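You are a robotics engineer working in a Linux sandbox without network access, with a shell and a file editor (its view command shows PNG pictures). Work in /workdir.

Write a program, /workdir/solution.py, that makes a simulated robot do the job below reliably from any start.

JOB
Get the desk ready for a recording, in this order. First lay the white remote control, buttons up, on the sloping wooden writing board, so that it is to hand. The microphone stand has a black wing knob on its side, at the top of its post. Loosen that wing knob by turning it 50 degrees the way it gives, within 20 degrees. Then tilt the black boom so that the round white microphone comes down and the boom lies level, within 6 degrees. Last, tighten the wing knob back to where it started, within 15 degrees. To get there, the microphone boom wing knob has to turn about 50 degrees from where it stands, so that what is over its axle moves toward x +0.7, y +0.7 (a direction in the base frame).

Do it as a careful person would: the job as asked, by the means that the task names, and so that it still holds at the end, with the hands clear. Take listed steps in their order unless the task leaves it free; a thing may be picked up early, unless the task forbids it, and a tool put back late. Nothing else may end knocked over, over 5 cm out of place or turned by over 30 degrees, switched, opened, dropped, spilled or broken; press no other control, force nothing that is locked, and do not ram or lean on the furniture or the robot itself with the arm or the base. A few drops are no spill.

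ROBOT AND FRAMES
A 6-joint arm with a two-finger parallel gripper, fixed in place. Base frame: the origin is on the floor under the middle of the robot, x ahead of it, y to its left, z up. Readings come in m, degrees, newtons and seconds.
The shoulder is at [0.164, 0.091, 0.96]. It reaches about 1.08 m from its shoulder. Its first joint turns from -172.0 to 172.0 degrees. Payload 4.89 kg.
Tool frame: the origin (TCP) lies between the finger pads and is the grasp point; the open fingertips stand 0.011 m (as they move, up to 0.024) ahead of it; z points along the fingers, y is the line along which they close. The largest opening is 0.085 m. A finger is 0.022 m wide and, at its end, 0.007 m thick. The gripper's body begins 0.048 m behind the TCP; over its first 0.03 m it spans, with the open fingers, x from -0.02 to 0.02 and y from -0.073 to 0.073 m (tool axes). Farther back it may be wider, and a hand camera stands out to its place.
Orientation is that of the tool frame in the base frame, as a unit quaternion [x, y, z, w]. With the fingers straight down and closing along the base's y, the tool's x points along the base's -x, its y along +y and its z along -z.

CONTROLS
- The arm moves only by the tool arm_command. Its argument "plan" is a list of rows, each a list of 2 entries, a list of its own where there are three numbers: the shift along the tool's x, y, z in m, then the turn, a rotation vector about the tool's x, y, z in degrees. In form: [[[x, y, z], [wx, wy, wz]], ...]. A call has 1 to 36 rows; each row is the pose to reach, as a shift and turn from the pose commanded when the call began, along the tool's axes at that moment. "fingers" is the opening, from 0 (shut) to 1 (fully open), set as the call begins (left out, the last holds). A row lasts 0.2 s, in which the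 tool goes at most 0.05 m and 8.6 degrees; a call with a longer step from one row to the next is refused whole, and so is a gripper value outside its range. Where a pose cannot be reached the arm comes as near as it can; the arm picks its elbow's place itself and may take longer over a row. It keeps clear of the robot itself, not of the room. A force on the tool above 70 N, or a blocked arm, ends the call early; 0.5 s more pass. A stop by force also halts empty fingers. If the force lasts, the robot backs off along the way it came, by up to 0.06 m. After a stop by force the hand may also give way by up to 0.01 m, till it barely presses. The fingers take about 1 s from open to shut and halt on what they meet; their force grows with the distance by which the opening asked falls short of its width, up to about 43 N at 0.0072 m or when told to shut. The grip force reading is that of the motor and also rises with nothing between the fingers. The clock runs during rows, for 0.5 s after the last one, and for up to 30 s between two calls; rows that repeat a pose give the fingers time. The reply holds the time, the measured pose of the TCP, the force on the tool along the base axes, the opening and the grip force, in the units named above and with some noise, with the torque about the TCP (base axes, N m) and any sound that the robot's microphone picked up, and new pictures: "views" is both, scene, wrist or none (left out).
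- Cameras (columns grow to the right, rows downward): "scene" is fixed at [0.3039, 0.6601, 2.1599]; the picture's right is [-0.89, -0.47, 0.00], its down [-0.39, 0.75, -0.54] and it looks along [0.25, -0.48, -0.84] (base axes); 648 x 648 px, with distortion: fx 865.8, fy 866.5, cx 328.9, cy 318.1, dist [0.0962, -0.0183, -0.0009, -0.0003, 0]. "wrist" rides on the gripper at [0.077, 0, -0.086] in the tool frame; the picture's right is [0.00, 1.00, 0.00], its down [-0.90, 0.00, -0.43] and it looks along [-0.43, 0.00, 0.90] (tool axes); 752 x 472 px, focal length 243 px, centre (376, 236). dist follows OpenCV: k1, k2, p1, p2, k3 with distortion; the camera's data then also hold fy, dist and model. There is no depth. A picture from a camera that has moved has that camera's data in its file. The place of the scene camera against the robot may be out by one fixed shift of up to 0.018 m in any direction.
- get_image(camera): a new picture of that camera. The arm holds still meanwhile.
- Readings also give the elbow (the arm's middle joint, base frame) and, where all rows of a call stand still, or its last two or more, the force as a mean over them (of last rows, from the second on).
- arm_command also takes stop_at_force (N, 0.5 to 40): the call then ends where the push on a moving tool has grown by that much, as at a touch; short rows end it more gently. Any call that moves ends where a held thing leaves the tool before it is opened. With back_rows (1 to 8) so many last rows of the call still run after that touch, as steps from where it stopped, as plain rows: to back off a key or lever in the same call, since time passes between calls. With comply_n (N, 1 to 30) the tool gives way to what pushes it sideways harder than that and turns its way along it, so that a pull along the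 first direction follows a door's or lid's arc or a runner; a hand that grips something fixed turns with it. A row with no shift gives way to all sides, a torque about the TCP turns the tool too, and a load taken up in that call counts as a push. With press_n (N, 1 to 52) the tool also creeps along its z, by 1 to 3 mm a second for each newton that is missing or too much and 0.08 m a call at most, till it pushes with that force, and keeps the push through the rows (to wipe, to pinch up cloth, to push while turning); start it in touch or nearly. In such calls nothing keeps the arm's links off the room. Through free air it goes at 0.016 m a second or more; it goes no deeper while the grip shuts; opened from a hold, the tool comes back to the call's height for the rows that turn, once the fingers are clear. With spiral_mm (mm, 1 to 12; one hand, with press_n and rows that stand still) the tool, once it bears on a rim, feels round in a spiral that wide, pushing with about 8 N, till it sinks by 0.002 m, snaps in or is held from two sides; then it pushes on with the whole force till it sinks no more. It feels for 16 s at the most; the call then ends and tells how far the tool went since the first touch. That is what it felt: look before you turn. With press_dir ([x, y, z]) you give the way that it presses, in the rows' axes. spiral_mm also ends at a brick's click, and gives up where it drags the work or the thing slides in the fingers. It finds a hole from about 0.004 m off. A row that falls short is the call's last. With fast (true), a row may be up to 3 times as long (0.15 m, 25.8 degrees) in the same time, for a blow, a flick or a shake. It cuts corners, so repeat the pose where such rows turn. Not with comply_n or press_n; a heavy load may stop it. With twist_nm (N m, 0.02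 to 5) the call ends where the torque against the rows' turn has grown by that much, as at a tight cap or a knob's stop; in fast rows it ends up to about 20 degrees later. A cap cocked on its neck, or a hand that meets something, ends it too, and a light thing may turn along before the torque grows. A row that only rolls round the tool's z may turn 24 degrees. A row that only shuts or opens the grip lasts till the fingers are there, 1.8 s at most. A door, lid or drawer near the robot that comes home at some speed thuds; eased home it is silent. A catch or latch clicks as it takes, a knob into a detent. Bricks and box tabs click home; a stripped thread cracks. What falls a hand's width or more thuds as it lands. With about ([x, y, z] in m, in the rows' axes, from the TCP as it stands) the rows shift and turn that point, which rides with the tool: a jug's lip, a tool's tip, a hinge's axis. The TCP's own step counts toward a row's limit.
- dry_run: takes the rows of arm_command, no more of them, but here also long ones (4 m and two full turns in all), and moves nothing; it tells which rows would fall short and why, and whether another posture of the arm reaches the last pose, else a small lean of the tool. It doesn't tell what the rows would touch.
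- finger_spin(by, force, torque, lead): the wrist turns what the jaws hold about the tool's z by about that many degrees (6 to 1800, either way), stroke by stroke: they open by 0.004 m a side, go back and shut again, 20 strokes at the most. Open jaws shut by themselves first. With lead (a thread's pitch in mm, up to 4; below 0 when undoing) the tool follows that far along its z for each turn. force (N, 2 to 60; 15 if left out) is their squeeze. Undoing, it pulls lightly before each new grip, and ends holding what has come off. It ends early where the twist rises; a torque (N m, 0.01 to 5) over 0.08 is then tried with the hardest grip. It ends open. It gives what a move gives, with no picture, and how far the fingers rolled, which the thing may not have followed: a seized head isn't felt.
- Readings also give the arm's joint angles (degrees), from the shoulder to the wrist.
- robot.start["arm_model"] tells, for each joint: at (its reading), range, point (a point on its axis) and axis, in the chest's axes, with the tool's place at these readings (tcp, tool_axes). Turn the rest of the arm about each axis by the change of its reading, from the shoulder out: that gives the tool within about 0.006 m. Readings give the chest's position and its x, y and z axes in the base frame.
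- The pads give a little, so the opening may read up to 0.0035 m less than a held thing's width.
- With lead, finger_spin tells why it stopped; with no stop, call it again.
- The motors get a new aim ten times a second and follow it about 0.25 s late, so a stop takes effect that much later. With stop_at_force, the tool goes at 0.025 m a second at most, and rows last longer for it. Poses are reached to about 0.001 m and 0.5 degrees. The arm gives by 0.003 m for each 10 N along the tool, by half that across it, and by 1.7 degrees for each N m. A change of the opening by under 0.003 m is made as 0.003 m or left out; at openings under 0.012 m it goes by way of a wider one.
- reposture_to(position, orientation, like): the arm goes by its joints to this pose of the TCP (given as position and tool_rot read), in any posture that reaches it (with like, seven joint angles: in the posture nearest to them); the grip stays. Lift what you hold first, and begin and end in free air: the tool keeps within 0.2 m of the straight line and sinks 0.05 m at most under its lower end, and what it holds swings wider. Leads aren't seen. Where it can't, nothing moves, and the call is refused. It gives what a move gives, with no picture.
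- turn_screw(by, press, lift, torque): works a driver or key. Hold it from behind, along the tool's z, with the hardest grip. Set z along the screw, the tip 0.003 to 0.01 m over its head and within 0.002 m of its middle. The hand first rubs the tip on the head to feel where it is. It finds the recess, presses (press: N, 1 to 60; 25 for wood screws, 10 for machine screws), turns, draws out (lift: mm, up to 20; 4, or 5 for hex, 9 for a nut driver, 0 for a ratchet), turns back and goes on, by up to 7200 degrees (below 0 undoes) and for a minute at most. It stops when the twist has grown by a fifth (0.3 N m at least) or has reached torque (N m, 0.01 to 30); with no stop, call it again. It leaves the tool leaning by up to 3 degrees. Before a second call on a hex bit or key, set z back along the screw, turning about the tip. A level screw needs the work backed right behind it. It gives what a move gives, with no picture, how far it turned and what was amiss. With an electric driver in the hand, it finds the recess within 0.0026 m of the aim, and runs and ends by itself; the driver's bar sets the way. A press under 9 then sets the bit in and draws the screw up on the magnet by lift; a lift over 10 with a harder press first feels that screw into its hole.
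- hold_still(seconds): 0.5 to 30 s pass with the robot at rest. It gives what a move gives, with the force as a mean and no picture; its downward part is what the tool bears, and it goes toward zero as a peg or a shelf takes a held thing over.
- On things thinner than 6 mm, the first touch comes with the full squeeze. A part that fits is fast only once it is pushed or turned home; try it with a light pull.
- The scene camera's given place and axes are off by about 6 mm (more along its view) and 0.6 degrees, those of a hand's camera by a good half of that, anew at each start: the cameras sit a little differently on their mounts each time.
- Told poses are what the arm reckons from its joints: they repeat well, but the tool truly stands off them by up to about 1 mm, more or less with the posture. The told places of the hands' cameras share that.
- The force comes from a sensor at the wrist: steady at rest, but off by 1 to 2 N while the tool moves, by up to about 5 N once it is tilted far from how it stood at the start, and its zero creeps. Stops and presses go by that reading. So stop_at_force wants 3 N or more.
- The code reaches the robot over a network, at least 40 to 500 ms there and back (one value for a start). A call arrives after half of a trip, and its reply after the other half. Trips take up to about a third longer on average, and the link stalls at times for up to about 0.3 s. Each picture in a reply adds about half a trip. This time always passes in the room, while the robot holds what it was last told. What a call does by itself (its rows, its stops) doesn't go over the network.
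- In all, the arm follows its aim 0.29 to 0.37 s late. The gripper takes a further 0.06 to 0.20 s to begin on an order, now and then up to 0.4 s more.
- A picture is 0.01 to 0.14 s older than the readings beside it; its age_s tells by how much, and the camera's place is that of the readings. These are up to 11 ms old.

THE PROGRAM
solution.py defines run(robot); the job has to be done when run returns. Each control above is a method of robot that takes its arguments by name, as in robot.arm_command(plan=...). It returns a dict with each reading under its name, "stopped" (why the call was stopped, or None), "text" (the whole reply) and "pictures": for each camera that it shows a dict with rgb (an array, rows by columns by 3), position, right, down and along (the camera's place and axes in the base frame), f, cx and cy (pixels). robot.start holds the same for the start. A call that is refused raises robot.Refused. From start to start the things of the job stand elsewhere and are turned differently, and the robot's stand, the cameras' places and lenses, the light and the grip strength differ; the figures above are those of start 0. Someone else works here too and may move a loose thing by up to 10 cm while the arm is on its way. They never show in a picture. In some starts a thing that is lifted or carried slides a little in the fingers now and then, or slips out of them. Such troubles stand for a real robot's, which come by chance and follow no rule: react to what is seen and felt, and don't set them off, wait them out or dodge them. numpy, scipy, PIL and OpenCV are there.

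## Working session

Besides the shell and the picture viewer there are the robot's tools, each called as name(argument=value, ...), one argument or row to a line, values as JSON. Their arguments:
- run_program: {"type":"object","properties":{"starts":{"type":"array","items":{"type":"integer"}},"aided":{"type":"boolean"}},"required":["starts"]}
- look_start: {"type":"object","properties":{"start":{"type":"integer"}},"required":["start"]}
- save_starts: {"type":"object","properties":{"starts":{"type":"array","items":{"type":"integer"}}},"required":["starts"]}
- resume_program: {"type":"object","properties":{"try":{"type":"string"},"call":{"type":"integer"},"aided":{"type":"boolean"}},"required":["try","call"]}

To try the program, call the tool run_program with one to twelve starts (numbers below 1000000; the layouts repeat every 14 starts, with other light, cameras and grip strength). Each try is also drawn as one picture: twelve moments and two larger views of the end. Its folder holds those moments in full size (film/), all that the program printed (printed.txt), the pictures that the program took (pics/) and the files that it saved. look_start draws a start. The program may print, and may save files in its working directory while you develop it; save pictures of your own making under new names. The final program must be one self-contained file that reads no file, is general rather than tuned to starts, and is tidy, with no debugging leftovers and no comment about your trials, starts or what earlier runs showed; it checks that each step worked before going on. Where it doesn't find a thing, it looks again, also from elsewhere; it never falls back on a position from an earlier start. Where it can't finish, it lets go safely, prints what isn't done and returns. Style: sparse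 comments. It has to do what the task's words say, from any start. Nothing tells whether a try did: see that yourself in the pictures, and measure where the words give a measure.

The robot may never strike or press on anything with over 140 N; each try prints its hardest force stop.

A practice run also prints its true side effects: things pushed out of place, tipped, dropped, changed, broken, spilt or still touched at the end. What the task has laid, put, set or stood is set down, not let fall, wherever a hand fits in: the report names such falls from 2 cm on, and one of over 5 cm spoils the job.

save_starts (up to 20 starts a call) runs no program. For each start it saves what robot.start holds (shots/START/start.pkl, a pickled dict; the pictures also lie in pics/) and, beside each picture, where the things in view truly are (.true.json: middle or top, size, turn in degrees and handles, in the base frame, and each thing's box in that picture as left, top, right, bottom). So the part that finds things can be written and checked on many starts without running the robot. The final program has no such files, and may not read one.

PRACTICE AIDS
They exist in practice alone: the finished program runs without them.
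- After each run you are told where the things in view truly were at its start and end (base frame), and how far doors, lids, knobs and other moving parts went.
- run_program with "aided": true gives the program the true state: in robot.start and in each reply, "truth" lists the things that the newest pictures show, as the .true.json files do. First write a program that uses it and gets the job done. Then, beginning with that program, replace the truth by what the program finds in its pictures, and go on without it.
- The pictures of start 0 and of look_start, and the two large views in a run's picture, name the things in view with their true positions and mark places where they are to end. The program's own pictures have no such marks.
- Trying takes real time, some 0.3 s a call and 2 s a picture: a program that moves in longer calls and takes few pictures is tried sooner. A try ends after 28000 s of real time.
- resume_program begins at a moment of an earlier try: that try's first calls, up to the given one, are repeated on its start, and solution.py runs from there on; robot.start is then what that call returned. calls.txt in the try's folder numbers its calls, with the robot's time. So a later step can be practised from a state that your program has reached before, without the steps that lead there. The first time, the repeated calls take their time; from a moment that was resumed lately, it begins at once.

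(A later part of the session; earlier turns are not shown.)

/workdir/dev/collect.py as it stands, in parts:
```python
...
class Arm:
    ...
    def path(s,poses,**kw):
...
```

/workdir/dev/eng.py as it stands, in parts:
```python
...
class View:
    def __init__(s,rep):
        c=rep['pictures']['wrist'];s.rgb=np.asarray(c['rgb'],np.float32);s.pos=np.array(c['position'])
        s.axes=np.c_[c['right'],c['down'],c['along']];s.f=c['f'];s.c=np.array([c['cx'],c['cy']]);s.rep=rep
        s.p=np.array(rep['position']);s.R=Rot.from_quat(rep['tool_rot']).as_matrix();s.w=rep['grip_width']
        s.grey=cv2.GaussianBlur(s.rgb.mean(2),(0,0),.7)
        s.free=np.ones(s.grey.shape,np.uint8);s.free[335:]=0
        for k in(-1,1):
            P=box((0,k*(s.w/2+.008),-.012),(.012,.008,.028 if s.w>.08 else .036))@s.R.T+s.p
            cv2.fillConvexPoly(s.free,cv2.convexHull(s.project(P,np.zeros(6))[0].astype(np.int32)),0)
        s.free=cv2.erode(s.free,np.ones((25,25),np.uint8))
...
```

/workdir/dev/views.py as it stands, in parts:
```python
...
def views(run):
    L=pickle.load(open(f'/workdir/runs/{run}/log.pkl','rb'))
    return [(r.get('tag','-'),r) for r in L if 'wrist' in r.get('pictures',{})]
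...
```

```bash
cd /workdir; cat dev/collect.py; cat dev/kin.py; cat dev/views.py; cat dev/t7.py
```

```text
import numpy as np, cv2, pickle
from scipy.spatial.transform import Rotation as Rot
UP=np.array([0,0,1.])
def unit(v):
    v=np.asarray(v,float);return v/np.linalg.norm(v)
def turn(ax,deg): return Rot.from_rotvec(unit(ax)*np.radians(deg)).as_matrix()
def frame(z,x):
    z=unit(z);x=unit(np.asarray(x,float)-z*(z@x));return np.c_[x,np.cross(z,x),z]
class Arm:
    def __init__(s,robot):
        s.r=robot;s.log=[];s.lines=[];s.take(robot.start)
    def take(s,rep,cmd=None):
        s.rep=rep;s.p=np.array(rep['position']);s.R=Rot.from_quat(rep['tool_rot']).as_matrix()
        if cmd and not rep['stopped'] and rep['grasp_force']>5:s.p,s.R=cmd
        s.log.append({k:v for k,v in rep.items() if k not in('scene','wrist')})
        s.lines.append(str(('t%.1f'%rep['t'],rep['position'],'F',rep['wrist_force'],'T',rep['wrist_torque'],'w',rep['grip_width'],rep['grasp_force'],rep['joint angles'],rep['stopped'] or '')))
        return rep
    def path(s,poses,**kw):
        for i in range(0,len(poses),36):
            ch=poses[i:i+36]
            rows=[[(s.R.T@(p-s.p)).tolist(),np.degrees(Rot.from_matrix(s.R.T@R).as_rotvec()).tolist()] for p,R in ch]
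            k=dict(kw)
            if i+36<len(poses):k.pop('views',None)
            s.take(s.r.arm_command(plan=rows,**k),ch[-1])
            if s.rep['stopped']:break
        return s.rep
    def go(s,p,R=None,step=.04,deg=7,hold=1,**kw):
        R=s.R if R is None else R
        w=Rot.from_matrix(s.R.T@R).as_rotvec()
        n=int(max(1,np.ceil(np.linalg.norm(p-s.p)/step),np.ceil(np.degrees(np.linalg.norm(w))/deg)))
        ps=[(s.p+(p-s.p)*k/n,s.R@Rot.from_rotvec(w*k/n).as_matrix()) for k in range(1,n+1)]
        return s.path(ps+[ps[-1]]*hold,**kw)
    def dump(s): open('lines.txt','w').write('\n'.join(s.lines));pickle.dump(s.log,open('log.pkl','wb'))
def hd(deg): return np.array([np.cos(np.radians(deg)),np.sin(np.radians(deg)),0])
def lean(h,deg):
    return frame(h*np.sin(np.radians(deg))-UP*np.cos(np.radians(deg)),-h)
def run(robot):
    A=Arm(robot)
    T={t['name']:t for t in robot.start['truth']}
    def upd():
        T.update({t['name']:t for t in A.rep.get('truth',[])})
    piv=np.array(T['microphone boom']['pivot']);a=unit([-1,1,0]);b=unit([1,1,0])
    S=lambda x,y,z:piv+x*b+y*a+z*UP
    D=lambda x,y,z:x*b+y*a+z*UP
    def now():
        A.lines.append(str([(t['name'][-6:],t.get('now'),t['pivot']) for t in A.rep.get('truth',[]) if 'boom' in t['name']]))
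    def arc(ax,deg,step=5,**kw):
        n=int(np.ceil(abs(deg)/step));ps=[]
        for k in range(1,n+1):
            Q=turn(ax,deg*k/n);ps.append((piv+Q@(A.p-piv),Q@A.R))
        A.path(ps+[ps[-1]]*2,**kw);now()
    def grip(w,**kw): A.go(A.p,hold=2,fingers=w/.085,**kw)
    def see(tag,p,R,**kw):
        A.go(p,R,views='wrist',hold=2,**kw);A.log[-1]['tag']=tag;upd()
    try:
        A.go(A.p*[1,1,0]+UP*1.28)
        see('V2',np.array([.53,.08,1.28]),lean(hd(30),15))
        see('V1',np.array([.60,-.17,1.28]),lean(hd(25),15))
        def rem():
            r=T['white remote control'];h=hd(r['yaw']+90);h=h if h[0]>0 else -h
            A.lines.append(str(('   remote',r['centre'],r['yaw'],r['tilt'])));return np.array(r['centre']),h
        c,h=rem()
        see('H1',c+UP*.17+np.cross(UP,h)*-.06,lean(turn(UP,40)@h,5))
        c,h=rem()
        see('H2',c+UP*.10,lean(h,20))
        c,h=rem();Rg=lean(h,20)
        tip=c*[1,1,0]+UP*(.707+.003+.004);G=tip-Rg[:,2]*.023
        see('H3',G+UP*.025,Rg,fingers=.85)
        rem()
        A.go(G,Rg,stop_at_force=4)
        grip(0,views='wrist');rem()
        B=T['wooden writing slope'];ex=hd(B['yaw']);ey=turn(ex,9.3)@np.cross(UP,ex);nz=np.cross(ex,ey)
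        top=np.array(B['centre'])*[1,1,0]+UP*.75
        P=top-ex*.11-ey*.07-UP*.004
        Q=np.c_[ex,ey,nz]@np.c_[h,np.cross(UP,h),UP].T
        Gp=P+Q@(G-(c*[1,1,0]+UP*.707));Rp=Q@Rg
        see('L',G+UP*.02,Rg);rem()
        A.go(Gp-ex*.21+UP*.015,Rp)
        see('C',Gp+UP*.015,Rp);upd();rem()
        A.go(Gp-UP*.012,Rp,stop_at_force=4,views='wrist');upd();rem()
        grip(.07,views='wrist');upd();rem()
        see('P1',A.p+UP*.06-ex*.03,Rp,fingers=.82);rem()
        see('P2',A.p+UP*.12-ex*.1,lean(ex,25),fingers=1);rem()
        A.go(S(-.15,-.15,.22),frame(-UP,-b))
        R0=lean(-a,50);K=S(0,.03,0)
        views=[('T1',S(0,.03,.16),frame(-UP,-b)),('T2',S(-.08,.12,.10),lean(b,30)),('Y',S(-.11,.08,.075),lean(unit(D(.7,-.7,0)),50)),('X',K-R0[:,2]*.07,R0)]
        for v in views:see(*v)
        A.go(K-R0[:,2]*.05,R0,fingers=.6)
        A.go(K-R0[:,2]*.013,R0,stop_at_force=5)
        grip(0)
        arc(a,50)
        grip(.05)
        A.go(A.p-A.R[:,2]*.07)
        for v in views[::-1]:see(*v,fingers=1)
        now()
        u=turn(-a,25)@b;n=turn(-a,25)@UP
        H=piv+.092*u+.0337*n-.0058*a;R1=frame(-n,-(u-.063*a))
        see('G',H+n*.07,R1,fingers=.5)
        A.go(H+n*.012,R1,stop_at_force=5)
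        grip(0,views='both');now()
        for k in range(5):arc(a,5.5,step=2.5)
        arc(a,1.5,step=1,views='wrist')
        grip(.04)
        A.go(A.p+UP*.08)
        for v in views:see(*v,fingers=1)
        now()
        R2=turn(a,50)@R0
        A.go(K-R2[:,2]*.06,R2,fingers=.6)
        A.go(K-R2[:,2]*.013,R2,stop_at_force=5)
        grip(0)
        arc(a,-50)
        grip(.05)
        A.go(A.p-A.R[:,2]*.06)
        for v in views[::-1]:see(*v,fingers=1)
        now()
    finally: A.dump()
import pickle,json,numpy as np,cv2
from scipy.spatial.transform import Rotation as Rot
def load(i): return pickle.load(open(f'/workdir/shots/{i}/start.pkl','rb'))
def truth(i,cam='scene'): return {t['name']:t for t in json.load(open(f'/workdir/shots/{i}/pics/000_{cam}.true.json'))['things']}
M=load(0)['arm_model']
IDX=[0,1,3,4,5,6]
def fk(q):
    R=np.eye(3);t=np.zeros(3);pts=[];ax=[]
    for k,j in enumerate(IDX):
        p=R@np.array(M['point'][j])+t; a=R@np.array(M['axis'][j]); a/=np.linalg.norm(a)
        pts.append(p+[0,0,.96]);ax.append(a)
        Q=Rot.from_rotvec(a*np.radians(q[k]-M['at'][j])).as_matrix()
        R=Q@R;t=Q@(t-p)+p
    return R@np.array(M['tcp'])+t+[0,0,.96],R@np.array(M['tool_axes']).T,np.array(pts),np.array(ax)
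LO=np.array([M['range'][j][0] for j in IDX]);HI=np.array([M['range'][j][1] for j in IDX])
def ik(p,R,q0,it=60):
    q=np.array(q0,float)
    for _ in range(it):
        pp,RR,pts,ax=fk(q)
        e=np.r_[p-pp,Rot.from_matrix(R@RR.T).as_rotvec()*.3]
        if np.abs(e).max()<1e-5:break
        J=np.array([np.r_[np.cross(a,pp-o),a*.3] for a,o in zip(ax,pts)]).T
        d=np.degrees(np.linalg.solve(J.T@J+1e-5*np.eye(6),J.T@e))
        q+=d*min(1,15/np.abs(d).max())
    return q,np.abs(e).max()
def ray(c,u,v):
    x=np.array([[[u,v]]],float)
    K=np.array([[c['f'],0,c['cx']],[0,c.get('fy',c['f']),c['cy']],[0,0,1]])
    n=cv2.undistortPoints(x,K,np.array(c.get('dist',np.zeros(5)),float))[0,0]
    return n[0]*np.array(c['right'])+n[1]*np.array(c['down'])+np.array(c['along'])
def onz(c,u,v,z):
    d=ray(c,u,v);p=np.array(c['position']);return p+d*(z-p[2])/d[2]
import pickle,sys,numpy as np,cv2
def views(run):
    L=pickle.load(open(f'/workdir/runs/{run}/log.pkl','rb'))
    return [(r.get('tag','-'),r) for r in L if 'wrist' in r.get('pictures',{})]
if __name__=='__main__':
    V=views(sys.argv[1]);print([(i,t) for i,(t,_) in enumerate(V)])
    idx=[int(x) for x in sys.argv[4:]];ims=[V[i][1]['pictures']['wrist']['rgb'] for i in idx]
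    ims=[(255*(i/255.)**float(sys.argv[3])).astype('uint8') for i in ims]
    if len(ims)%2:ims.append(ims[0]*0)
    cv2.imwrite(sys.argv[2],np.vstack([np.hstack(ims[k:k+2]) for k in range(0,len(ims),2)])[...,::-1])
from model import *
from views import views
import json
np.set_printoptions(precision=2,suppress=True,linewidth=170)
D=json.load(open('dims.json'));sh=shapes(D);U=np.array([1e3]*3+[1]*3)
for r in ['005_start3','005_start7','005_start20','005_start27','005_start32']:
    W=[(t,View(q)) for t,q in views(r)]
    rel=np.array([np.r_[v.R.T@(v.pos-v.p)*1e3,np.degrees(Rot.from_matrix(v.R.T@v.axes).as_rotvec())] for t,v in W])
    print(r,'told cam in tool',rel.mean(0),rel.std(0))
    vs=[v for t,v in W if v.w>.084][:12]
    items=[(v,lambda x,v=v:(pads(v,D),x),[0,1],v.grey,10,True,False,range(6)) for v in vs]
    x,sd,st=fit(items,np.zeros(6),[.003]*3+[.35]*3,[14,14,10,8,5,3,2,2]);print('  fingers',x*U,sd*U,'inl',np.mean([(s[2]&(abs(s[1])<.7)).mean() for s in st]).round(2))
    V=[(t,v) for t,v in W if t in('T1','T2','Y','X','G')][:9];it=[]
    for t,v in V:
        T={a['name']:a for a in v.rep['truth']};tilt=T['microphone boom']['now'];th=T.get('microphone boom wing knob',{'now':50})['now']
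        if t=='T1' and th<1:p0=np.array(T['microphone boom']['pivot'])
        it.append((v,lambda x,tilt=tilt,th=th:(stand(sh,p0+x[6:9],45+x[9],tilt,th),x[:6]),USED,v.grey,10,True,True,range(10)))
    for name,I in(('stand',it),('both',it+[(a,lambda x,v=a:(pads(v,D),x[:6]),*b) for a,_,*b in items])):
        y,sd,st=fit(I,np.zeros(10),[.003]*3+[.35]*3+[.01]*3+[3],[8,5,5,3,2,2],np.r_[x,0,0,0,0]);print('  ',name,y*np.r_[U,U[:4]],sd*np.r_[U,U[:4]],np.array([(s[2]&(abs(s[1])<.7)).sum()/s[3].sum() for s in st])[[0,1,2,3,-1]])
```

```bash
cd /workdir/dev; cat > t8.py <<'E'
from model import *
from views import views
np.set_printoptions(precision=2,suppress=True,linewidth=170)
for r in ['005_start3','005_start7','005_start20','005_start27','005_start32']:
    W=[(t,View(q)) for t,q in views(r)]
    A=np.vstack([np.c_[v.R,np.eye(3)] for t,v in W]);y=np.concatenate([v.pos-v.p for t,v in W])
    x=np.linalg.lstsq(A,y,rcond=None)[0];res=(y-A@x).reshape(-1,3)*1e3
    print(r,x*1e3,res.std(0))
    if r.endswith('t3'):
        for (t,v),e in zip(W,res):print(t,v.R.T@(v.pos-v.p)*1e3,e,v.p,np.degrees(Rot.from_matrix(v.R.T@v.axes).as_rotvec()),v.rep['pictures']['wrist'].get('age_s'))
print({k:v for k,v in W[0][1].rep['pictures']['wrist'].items() if k!='rgb'})
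print(W[0][1].rep['text'])
E
python3 t8.py
```

```text
005_start3 [ 76.7   -0.04 -86.15   2.3    0.45   0.23] [0.16 0.17 0.18]
- [ 74.53   0.45 -86.45] [-0.12  0.05  0.07] [0.42 0.21 1.19] [-20.01 -19.96  88.4 ] 0.118
V2 [ 74.56  -0.76 -85.63] [-0.03  0.04 -0.18] [0.53 0.08 1.28] [-20.03 -19.99  88.37] 0.129
V1 [ 74.5   -0.75 -85.78] [ 0.02 -0.15 -0.02] [ 0.6  -0.17  1.28] [-20.06 -19.91  88.24] 0.141
H1 [ 74.2   -0.35 -85.93] [ 0.15  0.19 -0.25] [ 0.75 -0.07  0.88] [-19.97 -19.99  88.33] 0.138
H2 [ 74.66   1.1  -85.76] [0.01 0.01 0.1 ] [ 0.76 -0.02  0.82] [-20.01 -19.92  88.38] 0.126
H3 [ 74.6    0.91 -85.74] [ 0.01 -0.19  0.1 ] [ 0.76 -0.01  0.76] [-20.   -19.9   88.36] 0.125
- [ 74.45   1.26 -85.42] [ 0.36  0.04 -0.15] [ 0.76 -0.01  0.74] [-19.96 -20.    88.35] 0.132
L [ 74.62   1.   -85.81] [ 0.   -0.08  0.14] [ 0.76 -0.01  0.76] [-20.03 -19.93  88.4 ] 0.11
C [ 76.24   2.53 -86.01] [0.21 0.19 0.21] [ 0.92 -0.33  0.78] [-19.99 -19.91  88.39] 0.11
- [ 76.25   2.24 -85.57] [ 0.07 -0.03 -0.25] [ 0.92 -0.33  0.76] [-20.08 -19.88  88.37] 0.109
- [ 76.2    1.89 -85.94] [-0.33 -0.13  0.05] [ 0.92 -0.33  0.76] [-20.06 -19.84  88.36] 0.121
P1 [ 76.19   2.28 -85.95] [0.02 0.   0.13] [ 0.91 -0.3   0.82] [-19.92 -19.9   88.35] 0.133
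P2 [ 76.28   2.11 -86.15] [-0.18  0.1  -0.05] [ 0.87 -0.21  0.94] [-20.05 -19.92  88.32] 0.131
T1 [ 74.72  -1.23 -86.34] [-0.06  0.11 -0.04] [0.6  0.29 1.14] [-20.03 -19.89  88.33] 0.12
T2 [ 74.97  -0.97 -85.24] [-0.26  0.28 -0.16] [0.48 0.29 1.08] [-19.98 -20.07  88.34] 0.118
Y [ 74.94   0.51 -84.51] [0.09 0.1  0.07] [0.49 0.24 1.05] [-20.07 -19.98  88.33] 0.129
X [ 75.97   2.2  -85.15] [ 0.16  0.27 -0.32] [0.56 0.32 1.02] [-20.1  -19.96  88.45] 0.124
X [ 75.59   1.89 -85.19] [ 0.1  -0.1   0.01] [0.56 0.32 1.02] [-20.   -19.88  88.39] 0.133
Y [ 74.79   0.52 -84.63] [0.1  0.11 0.26] [0.49 0.24 1.05] [-19.95 -19.95  88.35] 0.141
T2 [ 74.71  -1.47 -85.21] [ 0.26  0.1  -0.04] [0.48 0.29 1.08] [-20.02 -19.94  88.37] 0.129
T1 [ 74.69  -1.45 -86.56] [ 0.12 -0.02  0.17] [0.6  0.29 1.14] [-20.   -19.92  88.23] 0.117
G [ 74.78  -1.12 -85.53] [-0.08  0.07 -0.02] [0.65 0.29 1.11] [-20.16 -19.96  88.38] 0.129
- [ 74.96  -1.33 -85.97] [-0.2  -0.32  0.31] [0.67 0.3  1.06] [-20.04 -19.93  88.37] 0.122
- [ 74.48  -0.98 -86.86] [0.02 0.35 0.33] [0.69 0.33 1.03] [-19.96 -20.02  88.33] 0.14
T1 [ 74.97  -1.4  -86.5 ] [-0.11 -0.18  0.12] [0.6  0.29 1.14] [-20.03 -20.05  88.39] 0.109
T2 [ 75.09  -1.74 -85.44] [ 0.14 -0.4  -0.04] [0.48 0.29 1.08] [-20.06 -19.9   88.3 ] 0.117
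Y [ 75.01   0.39 -84.58] [-0.   -0.02  0.06] [0.49 0.24 1.05] [-20.   -19.98  88.38] 0.122
X [ 75.97   1.79 -85.26] [-0.19  0.02 -0.25] [0.56 0.32 1.02] [-20.02 -19.85  88.36] 0.11
X [ 75.79   1.54 -85.13] [-0.21 -0.29 -0.18] [0.56 0.32 1.02] [-20.   -19.93  88.31] 0.119
Y [ 74.95   0.37 -84.51] [ 0.09 -0.05  0.07] [0.49 0.24 1.05] [-19.95 -19.98  88.32] 0.117
T2 [ 74.92  -1.12 -85.57] [-0.24  0.08  0.15] [0.48 0.29 1.08] [-19.99 -19.92  88.41] 0.125
T1 [ 74.81  -1.52 -86.  ] [ 0.08 -0.15 -0.38] [0.6  0.29 1.14] [-19.99 -20.01  88.36] 0.136
005_start7 [ 76.89  -0.03 -86.06   1.68   1.91   0.33] [0.17 0.17 0.17]
005_start20 [ 76.73   0.08 -86.29  -2.27   0.84   0.08] [0.17 0.12 0.19]
005_start27 [ 76.75   0.03 -86.14  -0.29   2.39   0.27] [0.11 0.21 0.19]
005_start32 [ 76.89   0.03 -86.04   0.41   2.11   0.34] [0.18 0.16 0.17]
{'position': array([0.39, 0.08, 1.32]), 'right': array([-0.,  1., -0.]), 'down': array([0.9 , 0.  , 0.43]), 'along': array([ 0.43, -0.  , -0.9 ]), 'f': 243.3, 'cx': 376.0, 'cy': 236.0, 'age_s': 0.044}
t: 0.0
position: [0.467, 0.0816, 1.2334]
tool_rot: [-0.001, 1.0, -0.002, 0.001]
wrist_force: [0.0, 0.0, 0.0]
wrist_torque: [0.0, 0.0, 0.0]
grip_width: 0.0853
grasp_force: 0.0
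joint angles: [-7.4, -11.8, 0.0, 87.1, 75.4, 90.1, -7.5]
elbow: [-0.0249, 0.0179, 1.376]
chest position: [-0.0002, -0.0001, 0.9598]
chest axes: [[1.0, 0.0004, 0.0], [-0.0004, 1.0, 0.0], [0.0, 0.0, 1.0]]
```

```bash
cd /workdir/dev; python3 - <<'E'
from views import views
import numpy as np
np.set_printoptions(precision=6,suppress=True)
for r in ['005_start3','005_start7']:
  v=views(r)[3][1]
  print({k:v for k,v in v['pictures']['wrist'].items() if k!='rgb'},v['tool_rot'],v['position'])
E
sed -i 's|s.grey=cv2.GaussianBlur|s.pos=s.p+s.R@[.0768,0,-.0861];s.grey=cv2.GaussianBlur|' eng.py; python3 t7.py
```

```text
{'position': array([ 0.6713, -0.1047,  0.9641]), 'right': array([-0.3705,  0.9289,  0.0018]), 'down': array([0.8023, 0.3191, 0.5044]), 'along': array([ 0.468 ,  0.1884, -0.8634]), 'f': 243.3, 'cx': 376.0, 'cy': 236.0, 'age_s': 0.138} [-0.188, 0.981, 0.009, 0.041] [0.7465, -0.0742, 0.8847]
{'position': array([ 0.5998, -0.1037,  0.9637]), 'right': array([-0.3729,  0.9278, -0.0007]), 'down': array([0.7977, 0.321 , 0.5106]), 'along': array([ 0.474 ,  0.1898, -0.8598]), 'f': 243.3, 'cx': 376.0, 'cy': 236.0, 'age_s': 0.055} [-0.19, 0.981, 0.009, 0.045] [0.6764, -0.074, 0.8843]
005_start3 told cam in tool [ 76.8    0.   -86.1  -20.02 -19.94  88.35] [0.   0.   0.   0.05 0.05 0.04]
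  fingers [ 0.82 -0.41 -0.96  0.12 -0.17 -0.31] [0.51 0.5  0.21 0.27 0.2  0.12] inl 0.53
   stand [ 0.1  -1.19 -2.14 -0.13 -0.04 -0.27 -0.06 -0.36 -0.03  0.07] [0.26 0.56 0.22 0.09 0.06 0.05 0.07 0.22 0.37 0.06] [0.9  0.43 0.58 0.69 0.81]
   both [ 0.83 -0.2  -1.28  0.15 -0.16 -0.28 -0.07  0.07 -0.12  0.14] [0.14 0.13 0.1  0.05 0.06 0.04 0.07 0.12 0.16 0.06] [0.89 0.5  0.5  0.66 0.58]
005_start7 told cam in tool [ 76.8    0.   -86.1  -20.   -20.03  88.36] [0.   0.   0.   0.06 0.05 0.05]
  fingers [ 3.49  1.81  0.56  0.22  0.17 -0.2 ] [0.51 0.5  0.21 0.27 0.2  0.11] inl 0.47
   stand [ 2.86  1.24 -1.21  0.09  0.28 -0.13  0.34 -0.57 -0.02  0.08] [0.26 0.56 0.22 0.09 0.06 0.05 0.07 0.23 0.37 0.07] [0.9  0.54 0.53 0.67 0.78]
   both [ 3.55  2.55 -0.12  0.49  0.17 -0.12  0.34 -0.14 -0.22  0.15] [0.14 0.13 0.11 0.06 0.06 0.04 0.07 0.12 0.17 0.06] [0.81 0.55 0.47 0.63 0.43]
005_start20 told cam in tool [ 76.8   -0.   -86.1  -19.99 -19.91  88.35] [0.   0.   0.   0.05 0.06 0.05]
  fingers [ 2.31 -1.7  -1.88  0.06  0.03 -0.25] [0.5  0.5  0.22 0.26 0.19 0.11] inl 0.54
   stand [ 2.06 -2.95 -2.62 -0.33 -0.   -0.09  0.04 -0.02 -0.11  0.01] [0.27 0.64 0.24 0.1  0.06 0.05 0.07 0.24 0.43 0.07] [0.88 0.55 0.46 0.69 0.76]
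   both [ 2.68 -1.75 -2.   -0.01 -0.09 -0.13  0.05  0.37 -0.19  0.14] [0.14 0.14 0.1  0.06 0.06 0.04 0.07 0.12 0.16 0.06] [0.83 0.55 0.42 0.65 0.58]
005_start27 told cam in tool [ 76.8   -0.   -86.1  -19.98 -20.02  88.3 ] [0.   0.   0.   0.1  0.05 0.04]
  fingers [3.29 0.79 0.92 0.09 0.23 0.26] [0.48 0.48 0.21 0.26 0.19 0.11] inl 0.54
   stand [ 2.5   0.35  0.06 -0.26  0.32  0.25 -0.26 -0.14  0.04  0.15] [0.25 0.57 0.21 0.09 0.06 0.05 0.07 0.23 0.37 0.06] [0.89 0.5  0.57 0.7  0.78]
   both [ 3.22  0.51  0.74 -0.17  0.23  0.21 -0.34  0.32 -0.28  0.2 ] [0.13 0.12 0.1  0.05 0.05 0.03 0.07 0.11 0.14 0.05] [0.9  0.45 0.53 0.69 0.62]
005_start32 told cam in tool [ 76.8    0.   -86.1  -19.93 -20.03  88.35] [0.   0.   0.   0.05 0.08 0.05]
  fingers [-0.86 -0.84 -0.63  0.2   0.05 -0.37] [0.51 0.49 0.22 0.26 0.2  0.12] inl 0.51
   stand [-2.42 -0.77 -2.1   0.19  0.38 -0.44  0.01 -0.69  1.24  0.01] [0.26 0.59 0.22 0.09 0.06 0.05 0.07 0.22 0.39 0.07] [0.92 0.59 0.48 0.66 0.78]
   both [-1.51 -0.2  -1.19  0.43  0.27 -0.53 -0.03 -0.11  0.78  0.14] [0.14 0.13 0.1  0.06 0.06 0.04 0.07 0.12 0.16 0.06] [0.86 0.56 0.46 0.62 0.62]
```

```bash
cd /workdir; python3 - <<'E'
import sys;sys.path.insert(0,'dev')
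from views import views
import numpy as np,cv2
rows=[]
for r in ['005_start3','005_start7','005_start20']:
    V=dict((t,v) for t,v in views(r)[::-1])
    rows.append(np.hstack([V[k]['pictures']['wrist']['rgb'] for k in('V2','V1')]))
cv2.imwrite('m0.png',np.vstack(rows)[...,::-1])
E
```

```text
(no output)
```

View /workdir/m0.png

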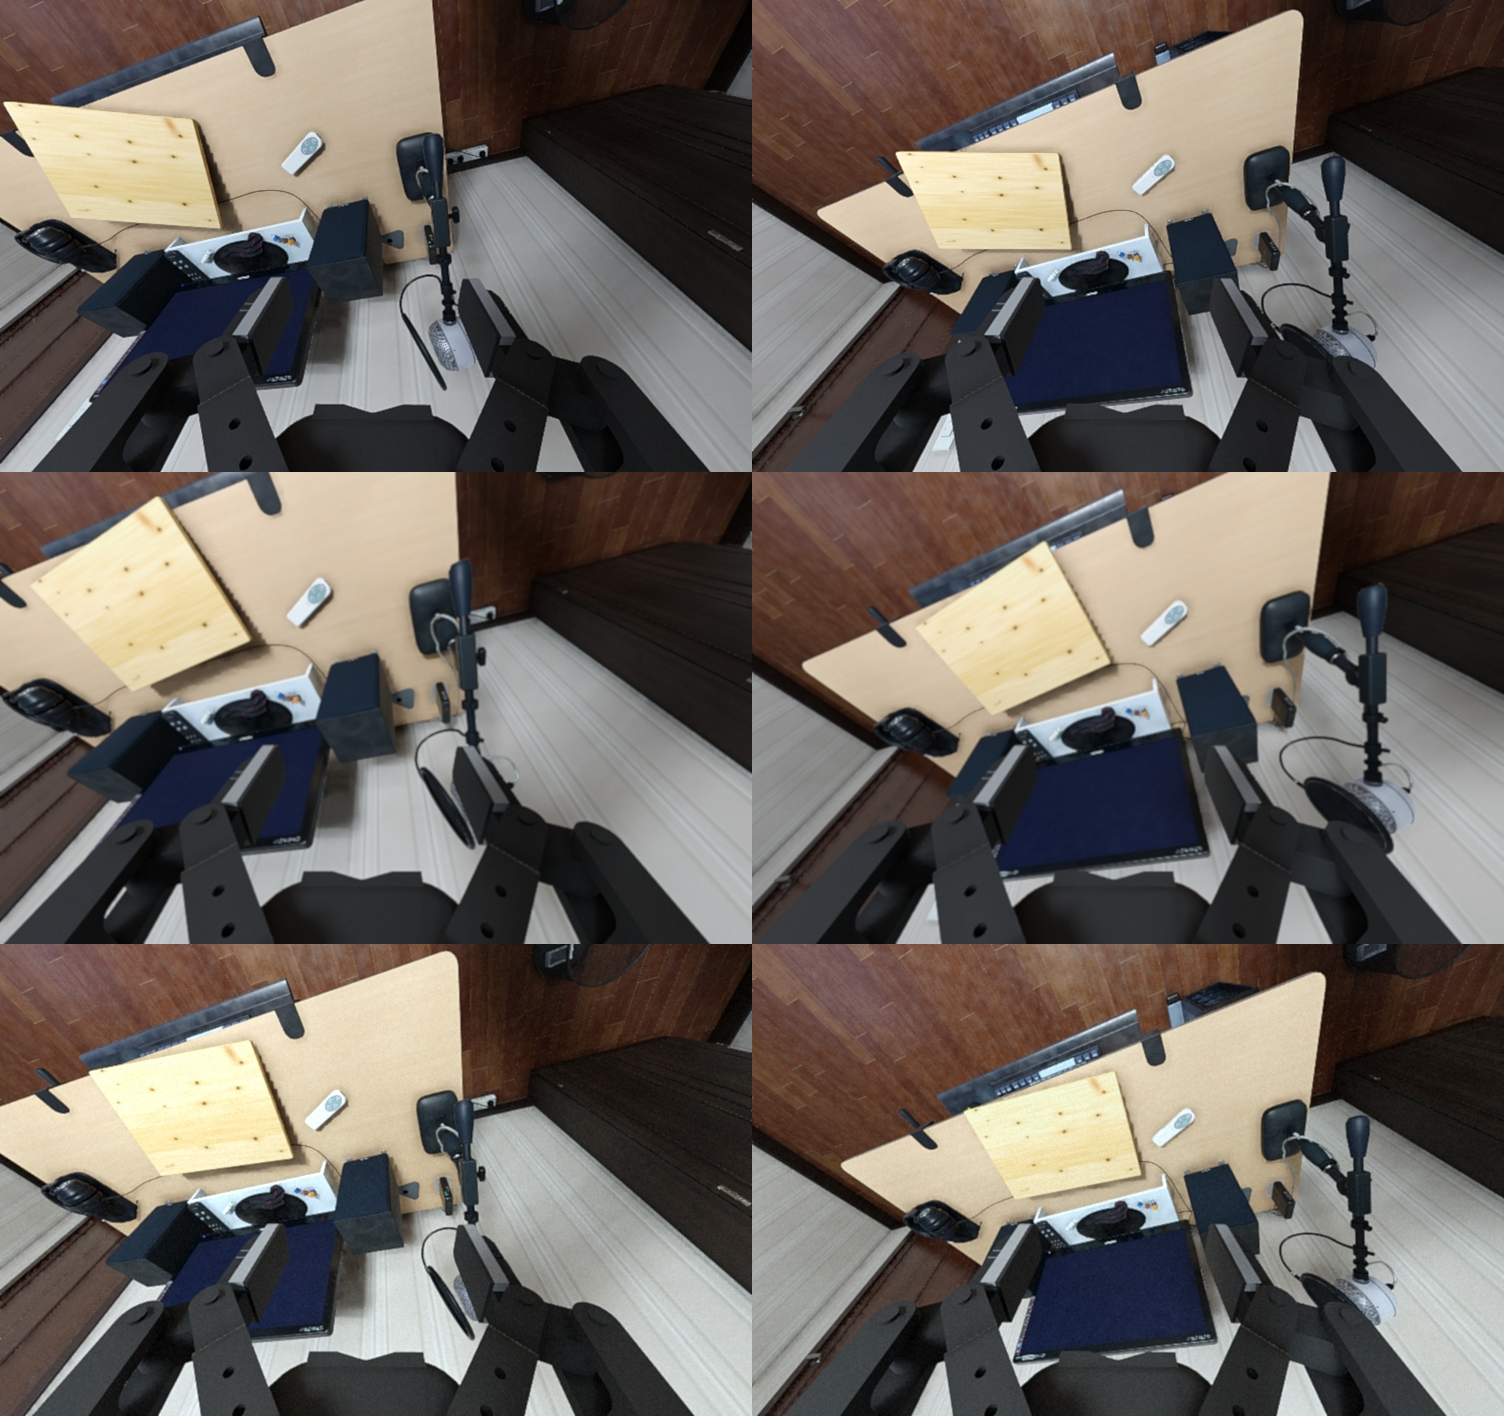

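```bash
cd /workdir; python3 dev/views.py 005_start27 m0.png 1 3 4 5 6 8 9 11 12; cat runs/005_start27/lines.txt | head -40 | cut -c1-220; cat dev/t5.py
```

```text
[(0, '-'), (1, 'V2'), (2, 'V1'), (3, 'H1'), (4, 'H2'), (5, 'H3'), (6, '-'), (7, 'L'), (8, 'C'), (9, '-'), (10, '-'), (11, 'P1'), (12, 'P2'), (13, 'T1'), (14, 'T2'), (15, 'Y'), (16, 'X'), (17, 'X'), (18, 'Y'), (19, 'T2'), (20, 'T1'), (21, 'G'), (22, '-'), (23, '-'), (24, 'T1'), (25, 'T2'), (26, 'Y'), (27, 'X'), (28, 'X'), (29, 'Y'), (30, 'T2'), (31, 'T1')]
('t0.0', [0.4569, 0.1281, 1.2268], 'F', [0.0, 0.0, 0.0], 'T', [0.0, 0.0, 0.0], 'w', 0.0851, 0.1, [-0.9, -11.7, 0.0, 88.0, 76.3, 90.0, -0.9], '')
('t1.4', [0.4569, 0.1279, 1.28], 'F', [-0.9, -0.1, -0.7], 'T', [0.02, -0.12, -0.02], 'w', 0.0851, 0.0, [-0.9, -9.5, 0.0, 78.2, 68.6, 90.0, -0.9], '')
('t3.7', [0.5297, 0.0797, 1.2801], 'F', [-0.1, -1.1, -0.2], 'T', [0.13, -0.01, 0.03], 'w', 0.0851, 0.1, [-11.9, -10.2, 0.0, 82.9, 83.9, 80.2, -41.0], '')
('t6.6', [0.6, -0.1696, 1.2795], 'F', [-0.5, -0.1, -1.0], 'T', [0.02, -0.09, -0.02], 'w', 0.0851, 0.0, [-37.0, 4.2, 0.0, 68.5, 79.7, 76.9, -61.2], '')
('   remote', [0.73, -0.051, 0.715], 72.0, 0)
('t10.3', [0.7123, -0.107, 0.885], 'F', [0.6, -0.3, 0.4], 'T', [0.04, 0.09, 0.01], 'w', 0.0851, 0.1, [-22.4, 28.2, 0.0, 95.0, 126.7, 86.3, -44.1], '')
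('   remote', [0.73, -0.051, 0.715], 72.0, 0)
('t13.1', [0.7302, -0.051, 0.8148], 'F', [-0.3, -0.8, -0.9], 'T', [0.07, -0.08, 0.05], 'w', 0.0851, 0.1, [-15.6, 33.8, 0.0, 107.4, 161.2, 90.6, 2.1], '')
('   remote', [0.73, -0.051, 0.715], 72.0, 0)
('t15.0', [0.7228, -0.0484, 0.7609], 'F', [-0.7, -0.7, 0.4], 'T', [0.07, -0.06, 0.05], 'w', 0.0725, 0.1, [-15.5, 39.4, 0.0, 109.0, 168.4, 90.8, 2.6], '')
('   remote', [0.73, -0.051, 0.715], 72.0, 0)
('t17.3', [0.7222, -0.0496, 0.7356], 'F', [-0.3, -0.8, -0.4], 'T', [0.08, -0.05, 0.05], 'w', 0.0725, 0.0, [-15.7, 42.5, 0.0, 108.9, 171.3, 90.6, 2.0], '')
('t19.6', [0.7224, -0.0493, 0.7358], 'F', [-0.2, -0.7, 0.4], 'T', [0.1, 0.0, 0.04], 'w', 0.0403, 37.3, [-15.5, 42.5, 0.0, 108.8, 171.1, 91.0, 2.1], '')
('   remote', [0.73, -0.051, 0.715], 72.0, 0)
('t21.2', [0.7223, -0.048, 0.7561], 'F', [-1.0, -0.7, -1.7], 'T', [0.06, -0.17, 0.03], 'w', 0.0403, 37.0, [-15.4, 40.0, 0.0, 109.0, 168.7, 91.0, 2.2], '')
('   remote', [0.73, -0.051, 0.735], 72.0, 0)
('t23.7', [0.7029, -0.2647, 0.7792], 'F', [-0.2, -0.5, -0.5], 'T', [0.05, 0.01, 0.03], 'w', 0.0403, 37.0, [-35.7, 39.5, 0.0, 105.2, 165.8, 83.6, 8.9], '')
('t26.2', [0.8592, -0.4049, 0.7799], 'F', [-0.8, -1.0, -0.4], 'T', [0.11, -0.06, 0.06], 'w', 0.0403, 36.9, [-37.4, 59.9, 0.0, 61.6, 142.4, 83.0, 7.4], '')
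('   remote', [0.867, -0.408, 0.76], 48.0, 9)
('t28.3', [0.8585, -0.4059, 0.7633], 'F', [-1.1, -1.7, -0.3], 'T', [0.18, -0.13, 0.11], 'w', 0.0403, 36.8, [-37.5, 61.2, 0.0, 61.6, 143.6, 83.0, 7.3], "stopped in row 1: the force on the tool changed by as much as was as
('   remote', [0.867, -0.409, 0.743], 48.0, 9)
('t30.3', [0.8586, -0.4058, 0.7634], 'F', [-1.0, -1.2, -0.5], 'T', [0.13, -0.15, 0.08], 'w', 0.07, 0.0, [-37.4, 61.2, 0.0, 61.6, 143.6, 83.0, 7.3], '')
('   remote', [0.867, -0.408, 0.743], 48.0, 10)
('t32.2', [0.8364, -0.385, 0.8237], 'F', [-0.5, -1.7, -1.2], 'T', [0.19, -0.13, 0.09], 'w', 0.07, 0.1, [-37.2, 52.7, 0.0, 68.9, 142.4, 83.0, 7.5], '')
('   remote', [0.867, -0.408, 0.743], 48.0, 10)
('t34.5', [0.7625, -0.3181, 0.9434], 'F', [-0.2, -1.6, -1.4], 'T', [0.14, -0.09, 0.09], 'w', 0.0851, 0.1, [-33.2, 32.8, 0.0, 87.3, 145.0, 93.6, 8.2], '')
('   remote', [0.867, -0.408, 0.743], 48.0, 10)
('t38.3', [0.5852, 0.0174, 1.1998], 'F', [-0.2, -0.9, 0.3], 'T', [0.14, -0.04, -0.01], 'w', 0.0851, 0.1, [-12.8, 2.8, 0.0, 78.8, 81.5, 90.1, -57.9], '')
('t41.1', [0.5636, 0.2498, 1.139], 'F', [-1.0, -1.9, 0.4], 'T', [0.26, -0.16, 0.01], 'w', 0.0851, 0.0, [12.6, 7.4, 0.0, 82.6, 89.9, 90.0, -32.4], '')
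('t43.6', [0.4441, 0.2571, 1.0791], 'F', [-0.3, -0.9, 0.5], 'T', [0.07, -0.02, 0.01], 'w', 0.0851, 0.1, [6.9, -20.7, 0.0, 127.1, 130.8, 72.0, -34.0], '')
('t46.5', [0.4506, 0.2083, 1.0544], 'F', [0.3, -0.8, 0.1], 'T', [0.03, 0.05, 0.08], 'w', 0.0851, 0.0, [18.2, -16.6, 0.0, 143.1, 175.1, 103.9, 11.8], '')
('t49.3', [0.526, 0.2877, 1.0244], 'F', [-2.0, -1.6, -0.6], 'T', [0.04, -0.22, 0.3], 'w', 0.0851, 0.1, [36.9, 12.4, 0.0, 110.3, 132.1, 139.4, 77.5], '')
('t50.8', [0.5365, 0.2776, 1.0102], 'F', [-1.6, 0.1, -0.5], 'T', [-0.09, -0.16, 0.15], 'w', 0.0512, 0.0, [35.3, 13.6, 0.0, 111.9, 137.2, 138.9, 75.0], '')
('t53.4', [0.5565, 0.2571, 0.9874], 'F', [-1.8, -0.4, -0.5], 'T', [-0.05, -0.18, 0.21], 'w', 0.0512, 0.2, [32.2, 16.1, 0.0, 113.6, 144.4, 138.4, 70.5], '')
('t55.5', [0.5567, 0.2576, 0.9875], 'F', [-0.9, 1.2, -0.3], 'T', [-0.08, -0.2, 0.21], 'w', 0.0319, 37.9, [32.2, 16.1, 0.0, 113.6, 144.5, 138.3, 70.4], '')
('t58.8', [0.5612, 0.2621, 0.9844], 'F', [-4.2, -0.3, 0.6], 'T', [-0.23, -0.36, 0.23], 'w', 0.0319, 37.6, [34.6, 30.9, 0.0, 85.6, 76.5, 147.1, 77.6], '')
[('g knob', 49.8, [0.585, 0.229, 0.979]), ('e boom', 25.0, [0.585, 0.229, 0.979]), ('swivel', 0.2, [0.585, 0.229, 0.961])]
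('t60.8', [0.5612, 0.2621, 0.9844], 'F', [-3.8, 0.2, 0.3], 'T', [-0.04, -0.2, 0.53], 'w', 0.0504, 0.0, [34.6, 31.0, 0.0, 85.5, 76.4, 147.1, 77.7], '')
('t62.3', [0.5476, 0.324, 1.0139], 'F', [-2.9, 0.5, 0.2], 'T', [-0.06, -0.16, 0.4], 'w', 0.0504, 0.1, [39.6, 34.7, 0.0, 73.8, 63.1, 143.7, 84.0], '')
('t65.2', [0.5262, 0.2879, 1.0244], 'F', [-0.8, 0.1, -1.0], 'T', [-0.13, -0.14, 0.08], 'w', 0.0851, 0.0, [36.9, 12.4, 0.0, 110.3, 132.2, 139.4, 77.7], '')
from model import *
from views import views
import sys,json,os
D=dict(D0);D.update(a0=-3,tu0=-153,tu1=-150,tu2=-140,tu3=-125,tu4=-100,tu5=-74,bu=-1.5,bl=42,c0=62,c1=76,post=9,tr0=6,tr1=11,tr2=15,tr3=15.5,tr4=13)
if os.path.exists('dims.json'):D.update(json.load(open('dims.json')))
runs=['005_start3','005_start7','005_start20','005_start27','005_start32']
free=dict(yaw=2,pit=2,n0=3,a0=3,tu0=5,tr0=2,tr1=2,tr2=2,tr3=2,tr4=2,tr5=2,tu5=4,rod=1,bu=4,bl=4,ba=2,bn=2,br=1,bdn=1,c0=3,c1=3,cr=1,disc=1,dw=2,post=1,kl=1,kw=1,kh=1,kr=1,ka=.5,gr0=2,gr1=2,gr2=2,gz0=4,gz1=5,gz2=4,lp=1,basex=4,basel=4,basew=4,basez=4,baser=3,fx=.3,ft=1,fz=.3,fr=1,tu1=3,tu2=3,baseh=3)
keys=list(free);nd=len(keys)
cache={}
def dims(x):
    k=x[:nd].tobytes()
    if k not in cache:
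        if len(cache)>200:cache.clear()
        d=dict(D);d.update(zip(keys,x[:nd]));cache[k]=(d,shapes(d))
    return cache[k]
items=[];allv=[]
for n,r in enumerate(runs):
    V=[(t,q) for t,q in views(r) if t in('T1','T2','Y','X','G')][:9]
    o=nd+9*n
    for t,q in V:
        T={a['name']:a for a in q['truth']};v=View(q);allv.append(v)
        piv=np.array(T['microphone boom']['pivot']);tilt=T['microphone boom']['now'];th=T.get('microphone boom wing knob',{'now':50})['now']
        if t=='T1' and th<1:p0=piv
        m=lambda x,o=o,piv=p0,tilt=tilt,th=th:(stand(dims(x)[1],piv+x[o+6:o+9],45,tilt,th),x[o:o+6])
        items.append((v,m,USED+[13],v.grey,10,True,True,[i for i,k in enumerate(keys) if k[0]!='f']+list(range(o,o+9))))
for n,r in enumerate(runs):
    o=nd+9*n
    for v in allv[9*n:9*n+4]:
        items.append((v,lambda x,o=o,v=v:(pads(v,dims(x)[0]),x[o:o+6]),[0,1],v.grey,10,True,False,[i for i,k in enumerate(keys) if k[0]=='f']+list(range(o,o+6))))
x0=np.r_[[D[k] for k in keys],np.zeros(9*len(runs))];sig=np.r_[[free[k] for k in keys],([.003]*3+[.35]*3+[.0004]*3)*len(runs)]
x,sd,st=fit(items,x0,sig,[14,14,10,8,5,5,3,3,2,2])
print({k:round(float(a),1) for k,a in zip(keys,x)})
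np.set_printoptions(precision=2,suppress=True,linewidth=150)
print(x[nd:].reshape(-1,9)*([1e3]*3+[1]*3+[1e3]*3))
json.dump(dims(x)[0],open('dims.json','w'))
ims=[]
for i in(0,1,5,4):
    a=st[i];b=st[45+min(i,3)] if i<4 else None
    if b:a=[np.concatenate([p,q]) for p,q in zip(a,b)]
    ims.append(draw(allv[i],a)[:760,330:1080])
cv2.imwrite('/workdir/m0.png',np.vstack([np.hstack(ims[:2]),np.hstack(ims[2:])])[...,::-1])
```

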